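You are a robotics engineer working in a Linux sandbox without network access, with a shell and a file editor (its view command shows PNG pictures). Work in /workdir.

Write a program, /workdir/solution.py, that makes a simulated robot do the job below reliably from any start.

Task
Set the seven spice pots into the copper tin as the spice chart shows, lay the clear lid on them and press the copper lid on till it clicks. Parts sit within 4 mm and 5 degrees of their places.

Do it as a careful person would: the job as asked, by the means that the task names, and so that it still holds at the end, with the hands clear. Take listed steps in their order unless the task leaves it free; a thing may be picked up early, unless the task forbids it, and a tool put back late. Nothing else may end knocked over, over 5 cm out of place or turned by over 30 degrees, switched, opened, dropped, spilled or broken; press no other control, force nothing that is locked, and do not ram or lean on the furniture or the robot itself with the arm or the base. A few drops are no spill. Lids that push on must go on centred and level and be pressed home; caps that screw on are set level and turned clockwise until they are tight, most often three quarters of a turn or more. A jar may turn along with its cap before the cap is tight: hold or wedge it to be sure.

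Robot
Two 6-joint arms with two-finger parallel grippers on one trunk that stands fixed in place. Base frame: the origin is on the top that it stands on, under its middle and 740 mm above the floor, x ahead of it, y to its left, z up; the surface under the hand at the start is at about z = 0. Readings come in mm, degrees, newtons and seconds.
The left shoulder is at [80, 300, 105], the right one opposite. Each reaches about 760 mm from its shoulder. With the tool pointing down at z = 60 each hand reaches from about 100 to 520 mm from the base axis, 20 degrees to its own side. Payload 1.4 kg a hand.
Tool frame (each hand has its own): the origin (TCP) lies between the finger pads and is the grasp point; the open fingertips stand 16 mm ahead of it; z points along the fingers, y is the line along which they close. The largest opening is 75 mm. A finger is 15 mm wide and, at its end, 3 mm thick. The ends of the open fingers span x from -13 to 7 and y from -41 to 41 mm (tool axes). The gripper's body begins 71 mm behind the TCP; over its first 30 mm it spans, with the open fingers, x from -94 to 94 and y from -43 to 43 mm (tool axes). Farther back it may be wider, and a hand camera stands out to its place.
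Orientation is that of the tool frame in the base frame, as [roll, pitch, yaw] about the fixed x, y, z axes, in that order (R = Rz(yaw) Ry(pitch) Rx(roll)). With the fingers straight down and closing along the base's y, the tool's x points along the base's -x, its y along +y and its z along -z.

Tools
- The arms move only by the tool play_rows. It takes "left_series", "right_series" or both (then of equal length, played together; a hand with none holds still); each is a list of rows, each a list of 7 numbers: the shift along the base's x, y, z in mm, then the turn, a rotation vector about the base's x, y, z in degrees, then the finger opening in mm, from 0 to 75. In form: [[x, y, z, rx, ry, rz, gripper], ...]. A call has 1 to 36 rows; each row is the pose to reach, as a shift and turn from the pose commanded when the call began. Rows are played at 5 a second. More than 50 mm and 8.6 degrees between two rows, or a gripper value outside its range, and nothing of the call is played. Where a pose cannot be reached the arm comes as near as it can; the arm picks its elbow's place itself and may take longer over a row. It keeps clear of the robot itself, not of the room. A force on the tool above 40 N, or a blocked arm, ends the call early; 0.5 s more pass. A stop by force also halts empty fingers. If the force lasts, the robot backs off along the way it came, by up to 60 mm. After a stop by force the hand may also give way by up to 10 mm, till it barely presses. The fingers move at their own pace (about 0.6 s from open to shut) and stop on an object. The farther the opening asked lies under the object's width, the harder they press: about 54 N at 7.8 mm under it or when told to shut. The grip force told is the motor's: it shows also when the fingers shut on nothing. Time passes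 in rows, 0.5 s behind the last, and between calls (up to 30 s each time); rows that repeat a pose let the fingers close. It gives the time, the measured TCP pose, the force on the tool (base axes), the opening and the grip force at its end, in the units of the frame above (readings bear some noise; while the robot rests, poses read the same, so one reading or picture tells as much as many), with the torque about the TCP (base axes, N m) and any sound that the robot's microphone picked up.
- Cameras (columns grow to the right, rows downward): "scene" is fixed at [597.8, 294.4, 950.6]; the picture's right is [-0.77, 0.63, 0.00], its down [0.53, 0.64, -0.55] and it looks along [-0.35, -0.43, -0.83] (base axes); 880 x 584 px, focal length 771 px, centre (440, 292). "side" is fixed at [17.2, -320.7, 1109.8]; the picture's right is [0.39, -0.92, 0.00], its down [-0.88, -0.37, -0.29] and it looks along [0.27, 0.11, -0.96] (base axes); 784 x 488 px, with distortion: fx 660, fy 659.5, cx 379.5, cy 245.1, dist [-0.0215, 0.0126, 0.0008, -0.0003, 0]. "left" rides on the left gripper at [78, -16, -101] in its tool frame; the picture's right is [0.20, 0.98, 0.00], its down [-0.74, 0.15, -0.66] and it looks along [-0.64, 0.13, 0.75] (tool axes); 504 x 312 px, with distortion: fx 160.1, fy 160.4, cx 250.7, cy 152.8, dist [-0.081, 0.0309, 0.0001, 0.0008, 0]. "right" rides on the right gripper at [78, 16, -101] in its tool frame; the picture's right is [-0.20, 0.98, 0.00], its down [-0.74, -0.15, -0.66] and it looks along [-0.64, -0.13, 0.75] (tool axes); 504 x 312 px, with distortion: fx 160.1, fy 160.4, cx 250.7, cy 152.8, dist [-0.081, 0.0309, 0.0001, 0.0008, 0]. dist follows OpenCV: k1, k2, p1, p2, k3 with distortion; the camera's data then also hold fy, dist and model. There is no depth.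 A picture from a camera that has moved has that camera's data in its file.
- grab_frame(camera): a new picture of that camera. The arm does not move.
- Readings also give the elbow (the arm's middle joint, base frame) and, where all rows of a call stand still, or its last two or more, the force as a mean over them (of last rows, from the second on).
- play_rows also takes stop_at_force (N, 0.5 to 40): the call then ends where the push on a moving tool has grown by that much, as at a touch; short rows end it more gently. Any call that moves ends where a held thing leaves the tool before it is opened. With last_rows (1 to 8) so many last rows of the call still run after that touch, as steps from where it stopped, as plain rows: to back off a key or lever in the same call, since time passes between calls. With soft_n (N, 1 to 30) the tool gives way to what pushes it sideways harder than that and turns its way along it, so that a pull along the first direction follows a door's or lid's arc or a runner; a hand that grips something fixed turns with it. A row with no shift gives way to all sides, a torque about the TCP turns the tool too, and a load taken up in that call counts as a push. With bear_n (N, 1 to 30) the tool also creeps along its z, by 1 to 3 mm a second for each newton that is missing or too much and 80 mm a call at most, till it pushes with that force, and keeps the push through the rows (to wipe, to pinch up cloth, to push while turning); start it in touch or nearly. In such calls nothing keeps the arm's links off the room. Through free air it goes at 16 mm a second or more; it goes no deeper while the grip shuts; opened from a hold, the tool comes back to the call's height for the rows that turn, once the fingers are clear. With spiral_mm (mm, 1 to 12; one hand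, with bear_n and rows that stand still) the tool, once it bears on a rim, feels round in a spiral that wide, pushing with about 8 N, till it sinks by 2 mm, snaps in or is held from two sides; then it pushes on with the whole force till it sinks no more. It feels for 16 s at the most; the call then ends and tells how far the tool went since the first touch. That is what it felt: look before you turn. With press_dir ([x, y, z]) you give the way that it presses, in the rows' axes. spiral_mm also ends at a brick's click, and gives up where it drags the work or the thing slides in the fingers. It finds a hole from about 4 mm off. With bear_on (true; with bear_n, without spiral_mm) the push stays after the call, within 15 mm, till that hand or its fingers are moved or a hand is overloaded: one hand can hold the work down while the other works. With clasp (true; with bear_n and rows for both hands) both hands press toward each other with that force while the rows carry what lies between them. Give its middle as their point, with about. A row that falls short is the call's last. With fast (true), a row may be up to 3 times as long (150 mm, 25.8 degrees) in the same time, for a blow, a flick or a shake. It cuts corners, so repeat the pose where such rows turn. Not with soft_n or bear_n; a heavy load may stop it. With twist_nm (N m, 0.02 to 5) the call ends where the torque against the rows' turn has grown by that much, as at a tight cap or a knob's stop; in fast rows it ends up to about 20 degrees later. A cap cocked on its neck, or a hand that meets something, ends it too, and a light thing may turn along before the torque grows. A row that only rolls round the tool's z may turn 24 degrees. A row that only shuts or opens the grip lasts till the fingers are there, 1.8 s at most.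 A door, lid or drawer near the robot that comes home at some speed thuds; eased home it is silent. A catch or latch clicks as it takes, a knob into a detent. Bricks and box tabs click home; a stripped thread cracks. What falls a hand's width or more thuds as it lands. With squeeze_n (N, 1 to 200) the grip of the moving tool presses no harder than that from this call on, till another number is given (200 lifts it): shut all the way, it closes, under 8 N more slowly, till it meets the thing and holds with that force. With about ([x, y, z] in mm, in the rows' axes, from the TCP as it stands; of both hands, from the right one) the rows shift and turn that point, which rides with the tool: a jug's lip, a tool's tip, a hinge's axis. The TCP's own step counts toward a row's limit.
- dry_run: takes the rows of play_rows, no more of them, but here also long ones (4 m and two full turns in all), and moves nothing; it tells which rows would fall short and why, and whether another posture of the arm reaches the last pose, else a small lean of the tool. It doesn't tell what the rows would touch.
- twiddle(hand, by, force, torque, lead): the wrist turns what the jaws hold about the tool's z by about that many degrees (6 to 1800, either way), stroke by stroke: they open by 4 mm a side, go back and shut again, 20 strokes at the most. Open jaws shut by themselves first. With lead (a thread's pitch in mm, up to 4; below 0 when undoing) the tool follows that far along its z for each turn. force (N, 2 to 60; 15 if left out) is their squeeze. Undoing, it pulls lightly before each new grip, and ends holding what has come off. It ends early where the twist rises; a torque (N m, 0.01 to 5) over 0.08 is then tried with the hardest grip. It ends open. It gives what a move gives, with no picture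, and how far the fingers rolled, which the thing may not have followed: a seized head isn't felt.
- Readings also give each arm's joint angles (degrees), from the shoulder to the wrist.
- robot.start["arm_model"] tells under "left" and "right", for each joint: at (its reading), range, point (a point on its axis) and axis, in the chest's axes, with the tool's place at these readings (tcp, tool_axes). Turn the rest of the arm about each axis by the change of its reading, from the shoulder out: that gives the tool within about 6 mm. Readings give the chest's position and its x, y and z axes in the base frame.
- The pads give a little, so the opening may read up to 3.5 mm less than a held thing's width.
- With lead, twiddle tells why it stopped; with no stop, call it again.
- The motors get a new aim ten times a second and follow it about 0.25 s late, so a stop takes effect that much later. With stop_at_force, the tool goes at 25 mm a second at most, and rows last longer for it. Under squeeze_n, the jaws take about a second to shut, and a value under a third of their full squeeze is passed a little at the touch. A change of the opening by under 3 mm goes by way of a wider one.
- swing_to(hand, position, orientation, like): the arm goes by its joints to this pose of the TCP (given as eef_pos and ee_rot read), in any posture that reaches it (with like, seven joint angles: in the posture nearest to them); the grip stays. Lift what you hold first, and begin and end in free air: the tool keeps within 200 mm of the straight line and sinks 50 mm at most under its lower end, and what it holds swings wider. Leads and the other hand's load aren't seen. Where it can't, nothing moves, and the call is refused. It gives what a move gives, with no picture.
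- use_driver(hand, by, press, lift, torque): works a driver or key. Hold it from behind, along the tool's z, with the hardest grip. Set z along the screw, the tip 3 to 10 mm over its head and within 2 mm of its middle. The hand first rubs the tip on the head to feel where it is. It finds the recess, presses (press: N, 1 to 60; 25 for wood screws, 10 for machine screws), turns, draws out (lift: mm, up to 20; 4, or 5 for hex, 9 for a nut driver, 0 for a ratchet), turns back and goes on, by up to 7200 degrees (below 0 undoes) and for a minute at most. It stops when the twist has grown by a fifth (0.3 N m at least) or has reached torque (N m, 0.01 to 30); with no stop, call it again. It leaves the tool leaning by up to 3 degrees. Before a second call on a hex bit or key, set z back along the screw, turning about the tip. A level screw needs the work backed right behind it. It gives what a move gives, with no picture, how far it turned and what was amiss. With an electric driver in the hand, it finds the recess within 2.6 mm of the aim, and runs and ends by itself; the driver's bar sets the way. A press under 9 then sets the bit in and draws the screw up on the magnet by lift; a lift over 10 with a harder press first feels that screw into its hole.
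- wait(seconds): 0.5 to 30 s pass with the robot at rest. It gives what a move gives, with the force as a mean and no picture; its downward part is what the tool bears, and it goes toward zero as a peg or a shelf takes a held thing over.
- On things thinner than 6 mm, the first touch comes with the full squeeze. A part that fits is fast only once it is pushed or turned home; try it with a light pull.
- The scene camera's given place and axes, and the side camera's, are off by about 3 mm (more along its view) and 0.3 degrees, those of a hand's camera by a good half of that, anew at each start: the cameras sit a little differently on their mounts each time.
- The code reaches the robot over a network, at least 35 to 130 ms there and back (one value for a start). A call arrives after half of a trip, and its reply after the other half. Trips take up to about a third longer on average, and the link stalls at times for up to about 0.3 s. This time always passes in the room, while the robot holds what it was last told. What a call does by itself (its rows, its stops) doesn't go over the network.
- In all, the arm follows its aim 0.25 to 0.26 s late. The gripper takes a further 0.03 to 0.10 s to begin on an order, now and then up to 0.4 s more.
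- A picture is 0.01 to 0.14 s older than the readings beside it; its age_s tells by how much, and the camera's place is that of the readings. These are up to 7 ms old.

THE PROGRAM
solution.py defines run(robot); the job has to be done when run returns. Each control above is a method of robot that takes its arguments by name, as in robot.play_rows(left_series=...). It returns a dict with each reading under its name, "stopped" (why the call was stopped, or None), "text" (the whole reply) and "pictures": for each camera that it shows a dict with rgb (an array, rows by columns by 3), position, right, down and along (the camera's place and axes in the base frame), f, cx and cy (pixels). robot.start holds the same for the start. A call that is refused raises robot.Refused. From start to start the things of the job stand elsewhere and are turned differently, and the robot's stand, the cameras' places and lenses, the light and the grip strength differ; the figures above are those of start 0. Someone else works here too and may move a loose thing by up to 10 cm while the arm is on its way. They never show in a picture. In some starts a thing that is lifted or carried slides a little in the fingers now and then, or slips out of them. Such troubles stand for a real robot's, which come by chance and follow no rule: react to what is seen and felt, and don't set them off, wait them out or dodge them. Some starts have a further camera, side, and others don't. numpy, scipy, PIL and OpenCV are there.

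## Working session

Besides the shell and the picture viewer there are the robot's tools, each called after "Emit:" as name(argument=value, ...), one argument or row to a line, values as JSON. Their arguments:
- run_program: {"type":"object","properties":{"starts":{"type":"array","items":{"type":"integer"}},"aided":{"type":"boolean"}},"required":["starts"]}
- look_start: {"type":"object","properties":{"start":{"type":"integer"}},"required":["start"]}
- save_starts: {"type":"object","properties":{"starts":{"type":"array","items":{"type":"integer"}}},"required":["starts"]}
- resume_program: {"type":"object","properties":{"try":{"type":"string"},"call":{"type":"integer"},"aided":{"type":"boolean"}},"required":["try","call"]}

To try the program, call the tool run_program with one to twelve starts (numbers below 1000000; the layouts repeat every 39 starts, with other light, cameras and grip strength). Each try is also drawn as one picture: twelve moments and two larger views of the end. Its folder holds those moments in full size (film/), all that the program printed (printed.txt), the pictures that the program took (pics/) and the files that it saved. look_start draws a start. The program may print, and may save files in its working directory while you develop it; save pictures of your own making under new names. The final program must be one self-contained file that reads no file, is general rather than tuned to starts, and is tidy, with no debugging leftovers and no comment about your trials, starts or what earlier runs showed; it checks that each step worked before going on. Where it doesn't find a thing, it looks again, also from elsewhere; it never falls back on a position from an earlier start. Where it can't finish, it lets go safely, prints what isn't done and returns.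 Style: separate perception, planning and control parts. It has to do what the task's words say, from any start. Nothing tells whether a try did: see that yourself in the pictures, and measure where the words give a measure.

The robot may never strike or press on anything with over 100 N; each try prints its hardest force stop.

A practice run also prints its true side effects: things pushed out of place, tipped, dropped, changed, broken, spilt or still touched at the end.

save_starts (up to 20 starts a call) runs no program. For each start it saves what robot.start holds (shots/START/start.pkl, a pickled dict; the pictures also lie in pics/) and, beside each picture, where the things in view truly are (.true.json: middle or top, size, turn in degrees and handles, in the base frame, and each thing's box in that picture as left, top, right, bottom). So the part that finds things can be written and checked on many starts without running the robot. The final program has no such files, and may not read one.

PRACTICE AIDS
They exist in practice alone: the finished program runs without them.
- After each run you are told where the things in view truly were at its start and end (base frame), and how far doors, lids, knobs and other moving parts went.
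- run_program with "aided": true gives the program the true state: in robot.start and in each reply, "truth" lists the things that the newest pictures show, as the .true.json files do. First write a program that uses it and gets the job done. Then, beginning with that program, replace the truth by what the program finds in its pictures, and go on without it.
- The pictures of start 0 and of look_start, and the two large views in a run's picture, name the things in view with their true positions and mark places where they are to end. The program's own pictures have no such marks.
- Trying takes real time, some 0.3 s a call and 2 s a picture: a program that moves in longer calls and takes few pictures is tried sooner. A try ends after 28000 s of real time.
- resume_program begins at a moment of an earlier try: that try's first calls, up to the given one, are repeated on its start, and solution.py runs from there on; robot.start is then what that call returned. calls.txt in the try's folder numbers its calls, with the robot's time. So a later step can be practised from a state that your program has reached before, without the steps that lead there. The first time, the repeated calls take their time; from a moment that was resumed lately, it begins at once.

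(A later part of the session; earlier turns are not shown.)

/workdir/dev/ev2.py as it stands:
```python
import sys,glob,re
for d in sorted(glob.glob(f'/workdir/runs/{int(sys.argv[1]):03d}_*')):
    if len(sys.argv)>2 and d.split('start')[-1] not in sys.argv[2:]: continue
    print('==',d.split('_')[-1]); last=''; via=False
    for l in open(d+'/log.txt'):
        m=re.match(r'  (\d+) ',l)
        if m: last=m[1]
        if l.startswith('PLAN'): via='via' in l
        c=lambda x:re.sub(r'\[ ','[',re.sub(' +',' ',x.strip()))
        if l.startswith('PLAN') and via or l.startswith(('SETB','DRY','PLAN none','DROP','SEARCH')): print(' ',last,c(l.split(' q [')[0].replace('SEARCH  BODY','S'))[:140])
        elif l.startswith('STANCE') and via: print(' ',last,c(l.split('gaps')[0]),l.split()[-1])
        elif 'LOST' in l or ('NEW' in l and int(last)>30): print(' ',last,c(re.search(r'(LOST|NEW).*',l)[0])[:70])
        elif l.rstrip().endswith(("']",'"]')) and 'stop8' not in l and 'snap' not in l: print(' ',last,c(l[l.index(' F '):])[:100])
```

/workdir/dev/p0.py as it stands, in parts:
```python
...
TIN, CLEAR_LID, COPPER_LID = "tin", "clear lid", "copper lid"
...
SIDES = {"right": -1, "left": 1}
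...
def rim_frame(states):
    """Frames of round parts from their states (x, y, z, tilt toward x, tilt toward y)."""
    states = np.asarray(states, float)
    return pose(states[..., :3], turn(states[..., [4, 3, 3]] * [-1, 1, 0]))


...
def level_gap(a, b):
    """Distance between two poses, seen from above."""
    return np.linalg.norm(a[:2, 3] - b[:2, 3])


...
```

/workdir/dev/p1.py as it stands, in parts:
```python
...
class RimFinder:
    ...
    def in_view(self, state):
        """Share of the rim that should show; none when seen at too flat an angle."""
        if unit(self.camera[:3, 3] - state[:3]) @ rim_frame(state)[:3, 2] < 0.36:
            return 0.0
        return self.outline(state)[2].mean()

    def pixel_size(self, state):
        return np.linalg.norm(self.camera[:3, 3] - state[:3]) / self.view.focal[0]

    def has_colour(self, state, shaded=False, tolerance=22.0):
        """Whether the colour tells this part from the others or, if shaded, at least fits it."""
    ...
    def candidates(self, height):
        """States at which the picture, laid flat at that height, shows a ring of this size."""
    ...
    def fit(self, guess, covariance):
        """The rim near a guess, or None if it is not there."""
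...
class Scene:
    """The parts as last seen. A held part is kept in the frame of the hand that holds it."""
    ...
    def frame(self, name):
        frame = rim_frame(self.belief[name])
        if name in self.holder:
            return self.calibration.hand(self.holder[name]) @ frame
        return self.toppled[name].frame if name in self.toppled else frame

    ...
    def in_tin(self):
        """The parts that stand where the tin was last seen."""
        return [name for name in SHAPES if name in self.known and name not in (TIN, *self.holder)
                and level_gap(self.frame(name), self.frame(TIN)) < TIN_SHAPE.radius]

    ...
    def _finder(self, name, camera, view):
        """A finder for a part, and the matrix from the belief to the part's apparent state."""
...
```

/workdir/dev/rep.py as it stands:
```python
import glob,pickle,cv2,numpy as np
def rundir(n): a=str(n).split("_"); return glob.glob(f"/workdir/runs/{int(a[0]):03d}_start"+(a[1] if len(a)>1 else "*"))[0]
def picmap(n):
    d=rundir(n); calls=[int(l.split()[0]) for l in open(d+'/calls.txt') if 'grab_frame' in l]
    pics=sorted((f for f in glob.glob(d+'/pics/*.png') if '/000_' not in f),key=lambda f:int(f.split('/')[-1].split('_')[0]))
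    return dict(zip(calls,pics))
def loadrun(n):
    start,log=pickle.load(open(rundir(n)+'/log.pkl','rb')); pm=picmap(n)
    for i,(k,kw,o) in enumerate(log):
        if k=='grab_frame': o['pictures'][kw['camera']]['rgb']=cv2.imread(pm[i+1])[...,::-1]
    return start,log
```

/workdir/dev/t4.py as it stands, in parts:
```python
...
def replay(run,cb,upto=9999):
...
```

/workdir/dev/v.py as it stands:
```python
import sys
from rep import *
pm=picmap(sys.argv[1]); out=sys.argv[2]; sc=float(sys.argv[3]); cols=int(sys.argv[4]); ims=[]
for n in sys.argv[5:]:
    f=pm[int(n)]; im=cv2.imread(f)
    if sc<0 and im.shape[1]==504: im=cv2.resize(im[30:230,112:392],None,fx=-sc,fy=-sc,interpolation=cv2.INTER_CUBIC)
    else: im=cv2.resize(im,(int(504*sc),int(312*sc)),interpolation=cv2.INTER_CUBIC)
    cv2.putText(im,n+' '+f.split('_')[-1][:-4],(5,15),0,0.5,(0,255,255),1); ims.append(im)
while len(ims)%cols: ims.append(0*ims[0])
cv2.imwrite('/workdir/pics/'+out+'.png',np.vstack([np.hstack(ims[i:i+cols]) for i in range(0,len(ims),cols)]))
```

```bash
cd /workdir/dev; python3 ev2.py 31 12 | cut -c1-150 | head -50;  python3 ev2.py 31 20 | cut -c1-150 | head -34; python3 ev2.py 31 38 | cut -c1-150 | head -30
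```

```text
== start12
  26 LOST {'salt'}
  26 SETBACK it is no longer under the hand
  35 S salt [426.9 27.6 28.6] ax [-0. -0. 1.] tilt 1 s 1.05 [105, 99, 107, 108] ERR [0.5 0.1 0.9] ttilt 0
  40 LOST {'salt'}
  42 NEW salt [427.6 28.4 44.2 -4.8 -0.8]
  47 LOST {'salt'}
  53 NEW salt [428. 29.2 44.1 -2.7 -1.3]
  197 DROP 197 cumin in [296.2 42.2 55.8]
  205 S cumin [244.8 53.1 40. ] ax [-0.4 0.9 0.1] tilt 82 s 0.57 [60, 43, 56, 67] ERR [-1.1 1.6 -1. ] ttilt 87
  212 S cumin [270.4 131.3 23.5] ax [-0. -0. 1.] tilt 3 s 0.37 [37, 43, 33, 34] ERR [24.8 79.5 -17.4] ttilt 87
  290 S cumin [245.7 51.4 40.8] ax [-0.4 0.9 0.1] tilt 86 s 0.62 [59, 60, 56, 71] ERR [-0.3 -0. 0.2] ttilt 87
  297 S cumin [245.7 51. 40.7] ax [-0.4 0.9 0. ] tilt 88 s 0.65 [69, 56, 66, 66] ERR [-0.3 -0.4 0.1] ttilt 87
  297 PLAN cumin [238.8 67.6 41.2 -33.9 80.8] left 54.6 cost 7.4 lean -55 open 68
  307 SETBACK the fingers did not get down to it
  307 PLAN cumin [239.3 67.6 41.3 -32.5 81.8] left 54.6 cost 8.8 lean -75 open 68
  318 STANCE cumin head 72 up 9 tip 36 3.5
  329 NEW cumin [324. 183.4 46.1 0. -0. ]
  402 DROP 402 mustard out [325.2 -81.4 55.5]
  410 S mustard [348.8 -144.3 26.9] ax [0. -0. -1.] tilt 179 s 0.76 [81, 81, 81, 78] ERR [0.9 -1.1 -0.6] ttilt 180
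  417 S mustard [348.4 -143.8 27.2] ax [0. -0. -1.] tilt 178 s 0.72 [80, 66, 86, 76] ERR [0.4 -0.6 -0.3] ttilt 180
  417 PLAN mustard [349. -143.8 9.2 176.9 -0.4] right 54.6 cost 13.3 lean -45 open 75
  428 F [2.2, -0.2, 0.4] w 0.0 ['stopped in row 10 (right hand): the held thing left the tool']
  430 SETBACK it slipped out of the fingers
  438 S mustard [347.1 -143.1 26.8] ax [0. 0. -1.] tilt 178 s 0.72 [81, 62, 86, 77] ERR [0. -1.1 -0.6] ttilt 180
  445 S mustard [346.8 -142.6 27.3] ax [0.1 -0. -1. ] tilt 176 s 0.71 [77, 63, 85, 75] ERR [-0.3 -0.6 -0.1] ttilt 180
  445 PLAN mustard [348. -142.6 9.3 175.3 -6.3] right 54.6 cost 13.3 lean -45 open 75
  459 STANCE mustard head 108 up -8 tip 90 10.4
== start20
  90 DROP 90 chilli in [204.4 -77.1 55.5]
  98 S chilli [236.4 -82.3 39.4] ax [1. -0.1 0.1] tilt 86 s 0.54 [50, 63, 50, 52] ERR [-0.7 -0.1 -0.9] ttilt 87
  104 S chilli [237.2 -82.4 39.9] ax [1. -0.1 0.1] tilt 83 s 0.49 [59, 64, 36, 37] ERR [0.2 -0.3 -0.5] ttilt 87
  104 PLAN chilli [255. -83.9 42. 82.3 -6.9] left 54.6 cost 5.5 lean 75 open 75
  115 STANCE chilli head 18 up 9 tip 26 1.9
  116 F [-0.4, 0.4, -0.1] w 0.0 ['stopped in row 13 (left hand): the held thing left the tool']
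  118 SETBACK it slipped out of the fingers
  122 NEW chilli [283.1 29.5 46. 0. 0. ]
  138 LOST {'dry mango'} held [0. 0.9 -8.7 18. 0.2] off [3.5 -2.4 57.1] tilt
  159 LOST {'tin'}
  194 NEW dry mango [321.1 -275.8 46. -0. -0. ]
  202 LOST {'dry mango'}
  203 NEW dry mango [321.1 -275.8 46. -0. 0. ]
  213 NEW tin [266.3 -165.6 72.2 -5.5 10.2]
  217 LOST {'chilli'}
  219 NEW chilli [347.7 -65.2 46. -0. 0. ]
  297 F [-1.8, -1.2, 1.5] w 53.8 ['stopped in row 3 (right hand): the force on the tool changed by as much
  308 F [-2.7, -1.3, 1.4] w 53.8 ['stopped in row 3 (right hand): the force on the tool changed by as much
  319 F [-2.1, -0.9, 2.1] w 53.8 ['stopped in row 3 (right hand): the force on the tool changed by as much
  330 F [-1.4, -2.2, 1.4] w 53.8 ['stopped in row 4 (right hand): the force on the tool changed by as much
  341 F [-2.2, -1.6, 2.1] w 53.8 ['stopped in row 4 (right hand): the force on the tool changed by as much
  352 F [-1.4, -0.6, 0.9] w 53.8 ['stopped in row 3 (right hand): the force on the tool changed by as much
  355 SETBACK it does not go into its place
  386 F [-2.5, -2.2, 1.6] w 54.2 ['stopped in row 4 (right hand): the force on the tool changed by as much
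  397 F [-1.1, -1.6, 1.8] w 54.2 ['stopped in row 4 (right hand): the force on the tool changed by as much
  408 F [-1.3, -2.1, 1.7] w 54.2 ['stopped in row 4 (right hand): the force on the tool changed by as much
  419 F [-1.7, -1.4, 1.6] w 54.2 ['stopped in row 4 (right hand): the force on the tool changed by as much
  431 F [-1.3, -1.7, 0.8] w 54.2 ['stopped in row 4 (right hand): the force on the tool changed by as much
  442 F [-2.6, -1.5, -0.3] w 54.2 ['stopped in row 4 (right hand): the force on the tool changed by as muc
  445 SETBACK it does not go into its place
  464 F [-2.0, -1.0, 0.3] w 0.0 ['stopped in row 3 (right hand): the force on the tool changed by as much 
  486 F [-3.6, -0.6, 0.7] w 54.6 ['stopped in row 3 (right hand): the force on the tool changed by as much
  497 F [-2.1, -2.4, 1.3] w 54.6 ['stopped in row 3 (right hand): the force on the tool changed by as much
== start38
  40 NEW clear lid [237.8 432.1 14. -0. -0. ]
  55 DROP 55 salt lid [230.3 -141.6 36.1]
  63 S salt [247.2 -13.6 40.6] ax [-0.9 0.5 0.1] tilt 85 s 0.56 [51, 35, 37, 99] ERR [-1.3 0.2 3.9] ttilt 87
  70 S salt [248.3 -13.6 38.3] ax [-0.9 0.5 0.1] tilt 83 s 0.89 [104, 69, 83, 97] ERR [-0.3 0.7 1.6] ttilt 87
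  70 PLAN salt [232.5 -5.1 40.4 -73.1 39.2] left 54.6 cost 8.2 lean -45 open 75
  81 SETBACK the fingers did not shut on it
  90 S salt [248.7 -10.7 37.2] ax [-0.9 0.4 0.1] tilt 85 s 0.77 [75, 49, 85, 95] ERR [0.8 -0.9 0.2] ttilt 87
  97 S salt [248.1 -11.1 36.7] ax [-0.9 0.5 0. ] tilt 89 s 0.81 [92, 46, 89, 94] ERR [0.8 -0.8 -0.2] ttilt 87
  97 PLAN salt [232.6 -2.1 37.2 -76.3 44.1] left 54.6 cost 4.5 lean -55 open 75
  107 SETBACK the fingers did not shut on it
  116 S salt [246.5 -11.6 37.4] ax [-0.9 0.4 0.1] tilt 84 s 0.78 [82, 47, 83, 97] ERR [0.4 -1.4 0.5] ttilt 87
  123 S salt [246. -11.6 37.8] ax [-0.9 0.4 0.1] tilt 84 s 0.83 [97, 48, 86, 98] ERR [-0. -0.9 0.9] ttilt 87
  123 PLAN salt [229.9 -3.8 39.7 -75.2 36.3] left 54.6 cost 3.7 lean -45 open 75
  133 STANCE salt head -180 up 6 tip 14 0.9
  136 LOST {'tin'} held [-13.1 0.1 3.4 -44.6 0. ] off [-62.4 -132.2 80.6] ti
  138 F [2.2, 2.4, 1.0] w 55.8 ['stopped in row 14 (left hand): the force on the tool changed by as much a
  139 LOST {'copper lid'} held [-13.1 0.1 3.4 -44.6 0. ] off [-60.3 -145.4 5
  141 STANCE salt head -174 up 6 tip 14 0.5
  148 STANCE salt head -174 up 6 tip 14 0.5
  164 NEW salt [208.3 -39.4 46. -0. 0. ]
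  169 NEW copper lid [292.9 -289.7 36.5 0. -0. ]
  212 LOST {'cumin'}
  218 NEW cumin [78.9 -102.6 36. 0. 0. ]
```

```bash
cd /workdir/runs; grep -E "^  (7[4-9]|10[2-5]|12[7-9]|13[0-9]) " 031_start38/log.txt | cut -c1-170; echo; grep -E -A1 "^  (13[6-9]|14[0-9]|15[0-9]) l" 031_start20/log.txt | grep -v "^--" | cut -c1-190 | head -30; cd ../dev; python3 v.py 31_20 c 0.8 4 138 153 159 213 2>&1 | tail -1
```

```text
  75 t142.1 l n2 [ 0.2  0.  -8.4 -1.  -2.   0.2 74.6] [216.0, 4.5, 111.9] F [0.5, -1.5, 0.6] w 75.0 
  76 look left cum,mus,sal,tin  BODY salt [248.2 -13.5  37.5] ax [-0.9  0.5  0.1] tilt 86 s 0.89 [102, 60, 81, 101, 94, 92] ERR [-0.3  0.6  0.8] ttilt 87
  77 t146.0 l n14 [  9.1 -17.9 -59.1  -0.4  -1.1   0.3  74.6] stop16.0 [226.1, -14.3, 53.5] F [-0.2, -0.4, 1.5] w 75.0 
  78 t147.1 l n2 [-0.9  0.8 -0.6 -0.1  0.3 -0.  74.6] [224.7, -13.6, 52.1] F [0.7, -0.7, 1.7] w 75.0 
  79 t152.9 l n2 [0. 0. 0. 0. 0. 0. 0.] [224.3, -12.2, 51.5] F [1.2, 0.0, 1.1] w 57.4 
  102 look left cop,cum,mus,sal,tin  BODY salt [247.5 -11.1  36.8] ax [-0.9  0.5  0. ] tilt 88 s 0.88 [94, 40, 89, 94, 102, 105] ERR [ 0.2 -0.6 -0.2] ttilt 87
  103 t223.3 l n16 [ -2.6   0.3 -71.    0.4  -0.2   0.3  74.6] stop16.0 [223.8, -13.9, 52.9] F [0.8, 0.4, 0.6] w 74.4 
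  104 t224.4 l n2 [ 1.6  0.2 -0.5  0.  -0.5 -0.  74.6] [225.3, -13.4, 51.5] F [-0.3, 0.3, 1.1] w 74.4 
  105 t230.2 l n2 [0. 0. 0. 0. 0. 0. 0.] [225.5, -14.8, 51.2] F [0.1, 2.9, -0.6] w 57.7 
  127 t288.1 l n2 [-4.6  1.  -2.  -2.4 -3.1 -1.8 74.6] [229.0, -16.7, 113.6] F [0.8, -1.2, 0.7] w 74.7 
  128 look left mus,sal,tin  BODY salt [246.5 -11.8  36.6] ax [-0.9  0.4  0. ] tilt 87 s 0.88 [94, 46, 84, 99, 100, 100] ERR [ 0.6 -0.9 -0.4] ttilt 87
  129 t292.3 l n15 [  3.1  -3.  -65.7   0.6   0.1   2.4  74.6] stop16.0 [231.8, -19.5, 48.9] F [-0.1, 1.3, 1.1] w 74.7 
  130 t298.1 l n2 [0. 0. 0. 0. 0. 0. 0.] [231.3, -19.4, 48.5] F [1.2, 0.1, 4.6] w 56.7 
  131 t299.6 l n4 [ 0.1 -0.  12.1 -0.  -0.  -0.   0. ] [227.3, -19.6, 54.8] F [-0.2, 0.7, -5.6] w 56.7 
  132 t301.9 l n8 [ 1.1  2.  60.1  0.1 -1.4 -0.2  0. ] [225.2, -20.3, 113.3] F [-0.2, 0.5, -7.2] w 57.0 
  133 look left   held [-13.1   0.1   3.4 -44.6   0. ] off [ -68.7 -102.5   52.2] tilt 86.3 ERR [-5.5 -3.3 59. ] ttilt 85
  134 t309.5 l n14 [-18.3 -13.7  -6.9  36.3  13.3 -79.2   0. ] [216.0, -30.3, 113.7] F [-1.0, 4.0, -1.8] w 56.7 
  135 t312.7 l n13 [-14.4 -11.6  -4.1  19.4 -32.9 -72.4   0. ] [210.8, -37.9, 118.7] F [1.1, 1.8, 4.2] w 56.7 
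  136 look left fen,mus LOST {'tin'}  held [-13.1   0.1   3.4 -44.6   0. ] off [ -62.4 -132.2   80.6] tilt 13.0 ERR [ -60.3 -249.1   88.1] ttilt 12
  138 t316.7 l n17 [-18.6  -4.8 -73.6   2.6   1.3  -1.9   0. ] stop16.0 [214.6, -52.0, 89.3] F [2.2, 2.4, 1.0] w 55.8 ['stopped in row 14 (left hand): the force on the to
  139 look left mus,tur LOST {'copper lid'}  held [-13.1   0.1   3.4 -44.6   0. ] off [ -60.3 -145.4   51.1] tilt 9.7 ERR [ -56.9 -263.    64.4] ttilt 13

  137 look right chi  held [ 0.   0.8 -8.7 18.3  0.1] off [ 3.5 -2.5 57.1] tilt 1.0 ERR [  22.9 -143.9   61.1] ttilt 2
  138 look right chi LOST {'dry mango'}  held [ 0.   0.9 -8.7 18.   0.2] off [ 3.5 -2.4 57.1] tilt 1.3 ERR [  23.  -143.8   61.1] ttilt 2
  140 t226.3 r n3 [-3.   2.1 -9.2  1.2  0.4 -0.6  0. ] stop16.0 [324.2, -122.7, 103.6] F [-1.9, -2.1, -7.7] w 57.3 
  141 look right chi  held [-0.1  1.  -8.8 18.   0.3] off [ 0.5 -1.2 47.9] tilt 0.5 ERR [  19.  -143.5   49.9] ttilt 2
  142 t227.6 r n2 [-0.   0.8  0.1  0.4  0.2 -0.2  0. ] [324.5, -121.6, 103.9] F [-0.1, -0.2, -6.7] w 57.3 
  144 look right chi  held [-0.3  1.1 -8.8 18.2  0.4] off [ 0.1 -0.3 39.4] tilt 0.2 ERR [  18.5 -141.3   40.4] ttilt 2
  145 t230.8 r n5 [  0.3   0.3 -19.4  -0.2  -0.1  -0.1   0. ] stop16.0 [324.5, -127.0, 79.5] F [-1.3, 2.4, 4.1] w 56.9 
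  146 look right chi  held [-0.5  1.1 -8.9 18.3  0.4] off [ 0.6 -5.9 23.5] tilt 2.1 ERR [  20.1 -148.6   34.5] ttilt 2
  147 t232.1 r n2 [-0.1  4.6 -3.1  1.7  0.4 -0.2  0. ] [323.5, -126.4, 76.3] F [-0.3, 2.9, 4.9] w 56.9 
  151 look right chi  held [-2.6  1.5 -9.6 19.4 -2.3] off [-1.9  0.8  2.3] tilt 3.0 ERR [  14.3 -139.4   29.4] ttilt 4
  152 t237.0 r n2 [ 2.  -0.6  1.7 -2.5 -0.5 -0.3  0. ] [324.0, -119.8, 60.5] F [-1.2, -0.4, 1.5] w 57.3 
  159 look right chi LOST {'tin'} 
LETGO chilli sal[1.4 0.1 0.6] fen[ 0.2 -0.4  0.7] chi[ 1.1  1.8 -3.3] tin [281.1 -88.9  55.3]
KeyError: 153
```

View /workdir/runs/031_start38/film.png

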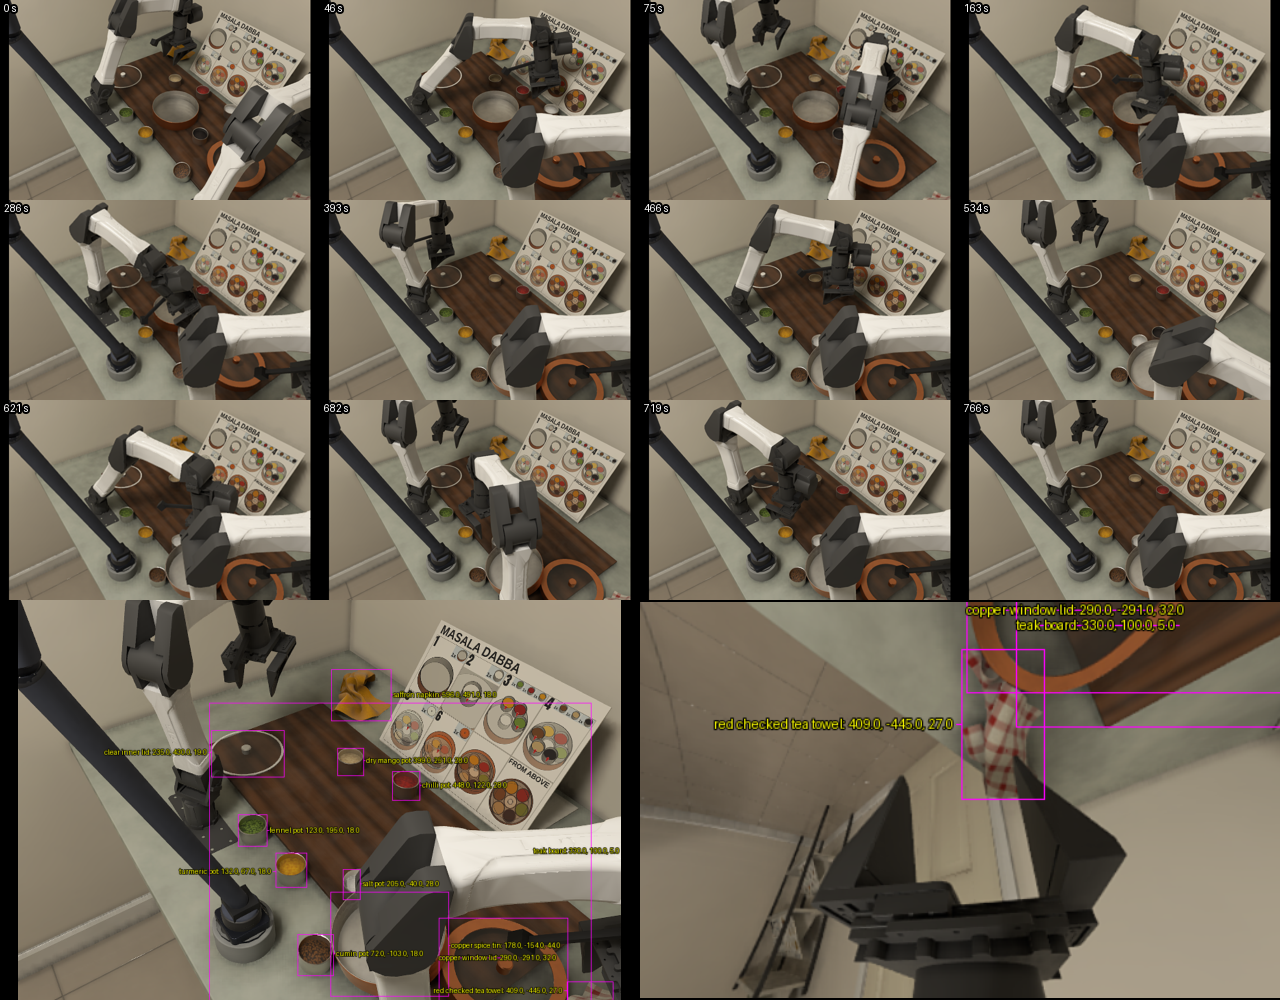

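```bash
cd /workdir/dev; cat ../runs/02[68]_*/log.txt ../runs/03[01]_*/log.txt | grep "n2 \[0. 0. 0. 0. 0. 0. 0.\]" | sed 's/.* w //' | awk '{printf "%.1f\n",int($1*2+0.5)/2}' | sort -n | uniq -c | awk '{printf "%s:%s ",$2,$1}'; echo; grep "LETGO\|NEW\|LOST" ../runs/031_start20/log.txt | tail -12 | cut -c1-170; grep -E "^  (2[2-6]|3[6-9]|4[0-9]|5[0-9]) look" ../runs/031_start12/log.txt | cut -c1-100; python3 v.py 31_12 c -2 3 25 40 47
cat > t27.py <<'E'
from t4 import *
for run in sys.argv[1:]:
    out=[]; ot=Scene._track
    def tr(s,n,cam,v):
        r=ot(s,n,cam,v)
        if n=='salt' and n in s.in_tin() and not s.covered and cam in SIDES:
            f=s._finder(n,cam,v)[0]; g=s.belief[n]
            if r: out.append('+')
            elif f.in_view(g)>0.55 and f.pixel_size(g)<2:
                out.append('-')
                for ring in f.candidates(50):
                    if level_gap(rim_frame(ring),s.frame(TIN))<66 and f.has_colour(ring,tolerance=40) and f.in_view(ring)>0.6:
                        si=f.fit(ring,np.diag(np.array([3,3,1.5,.02,.02])**2))
                        if si: out.append(f'({np.linalg.norm(si.state[:2]-g[:2]):.0f}:{si.support:.2f})')
        return r
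    Scene._track=tr; replay(run,lambda *a:0,330); Scene._track=ot
    print(run,''.join(out),flush=True)
E
export OMP_NUM_THREADS=1; (timeout 100 python3 t27.py 31_20 30_58 30_64 30_49 > /tmp/a.txt 2>&1 &) ; timeout 100 python3 t27.py 30_40 30_43 30_46 31_12 30_67; cat /tmp/a.txt
```

```text
21.0:10 21.5:64 22.0:8 53.0:3 53.5:54 54.0:115 54.5:137 55.0:16 56.5:1 57.0:1 57.5:2 
  194 look scene cle,cop,cum,dry,mus,tur NEW dry mango [ 321.1 -275.8   46.    -0.    -0. ] 
  202 look right tur LOST {'dry mango'} 
  203 look scene cle,cop,cum,dry,mus,tur NEW dry mango [ 321.1 -275.8   46.    -0.     0. ] 
  213 look left tin NEW tin [ 266.3 -165.6   72.2   -5.5   10.2] 
  217 look right cum,tin LOST {'chilli'} 
  219 look right chi,cop,dry,tin NEW chilli [347.7 -65.2  46.   -0.    0. ] 
LETGO chilli sal[ 1.3 -0.8 -0. ] fen[ 0.1 -1.3  0.1] chi[-0.  -0.1  0.3] tin [ 262.2 -170.3   55.9]
LETGO turmeric sal[ 2.3 -1.1  0.2] fen[ 1.1 -1.6  0.3] chi[ 1.5 -0.3  0.2] tur[ 1.1 -0.6  0.3] tin [ 261.3 -170.    55.8]
LETGO cumin sal[ 2.1 -1.7 -0. ] fen[ 0.9 -2.2  0.1] chi[ 1.6 -1.   0.1] tur[ 2.3 -0.4 -0.1] tin [ 261.5 -169.3   55.9]
LETGO cumin sal[ 2.1 -1.8  0. ] fen[ 0.9 -2.3  0.1] chi[ 1.7 -1.   0. ] tur[ 2.2 -0.5 -0. ] tin [ 261.4 -169.2   55.9]
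LETGO cumin sal[ 2.4 -2.   0. ] fen[ 1.2 -2.5  0.1] chi[ 1.7 -1.  -0.2] tur[ 2.3 -0.6 -0. ] tin [ 261.2 -169.    55.9]
LETGO cumin sal[ 2.3 -1.9  0.1] fen[ 1.1 -2.4  0.2] chi[ 1.5 -1.2 -0. ] tur[ 2.2 -0.7  0. ] tin [ 261.3 -169.1   55.8]
  22 look right fen,sal 
  25 look right fen,tur 
  26 look right fen,tur LOST {'salt'} 
  37 look right dry,fen,sal,tin 
  39 look right chi,cum,fen 
  40 look right chi,cum,fen LOST {'salt'} 
  42 look right cle,sal,tin,tur NEW salt [427.6  28.4  44.2  -4.8  -0.8] 
  44 look right dry,fen,sal,tin 
  46 look right fen,tur 
  47 look right fen,tur LOST {'salt'} 
  49 look right cle,tin,tur 
  51 look right dry,fen,tin 
  53 look right cle,sal,tin,tur NEW salt [428.   29.2  44.1  -2.7  -1.3] 
  55 look right chi,cum,fen,sal,tin 
  57 look right fen,sal 
30_40 +++++++-++-(2:0.63)+++-(1:0.60)++++-(0:0.67)-(1:0.64)+++++++-+++
30_43 ++++++++-+-++++++-(1:0.62)+-(1:0.58)-(59:0.65)-+++++++++-+++++++++-++
30_46 +++++-++++-(1:0.59)-(1:0.69)++++++++++++++++++
Traceback (most recent call last):
  File "/workdir/dev/t27.py", line 16, in <module>
    Scene._track=tr; replay(run,lambda *a:0,330); Scene._track=ot
                     ~~~~~~^^^^^^^^^^^^^^^^^^^^^
  File "/workdir/dev/t4.py", line 11, in replay
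    d,log=loadrun(run); rd=Readings(d); sc=Scene(types.SimpleNamespace(start=d),rd,{s:Kinematics(d,s) for s in SIDES})
          ~~~~~~~^^^^^
  File "/workdir/dev/rep.py", line 8, in loadrun
    start,log=pickle.load(open(rundir(n)+'/log.pkl','rb')); pm=picmap(n)
                          ~~~~^^^^^^^^^^^^^^^^^^^^^^^^^^^
FileNotFoundError: [Errno 2] No such file or directory: '/workdir/runs/031_start12/log.pkl'
```

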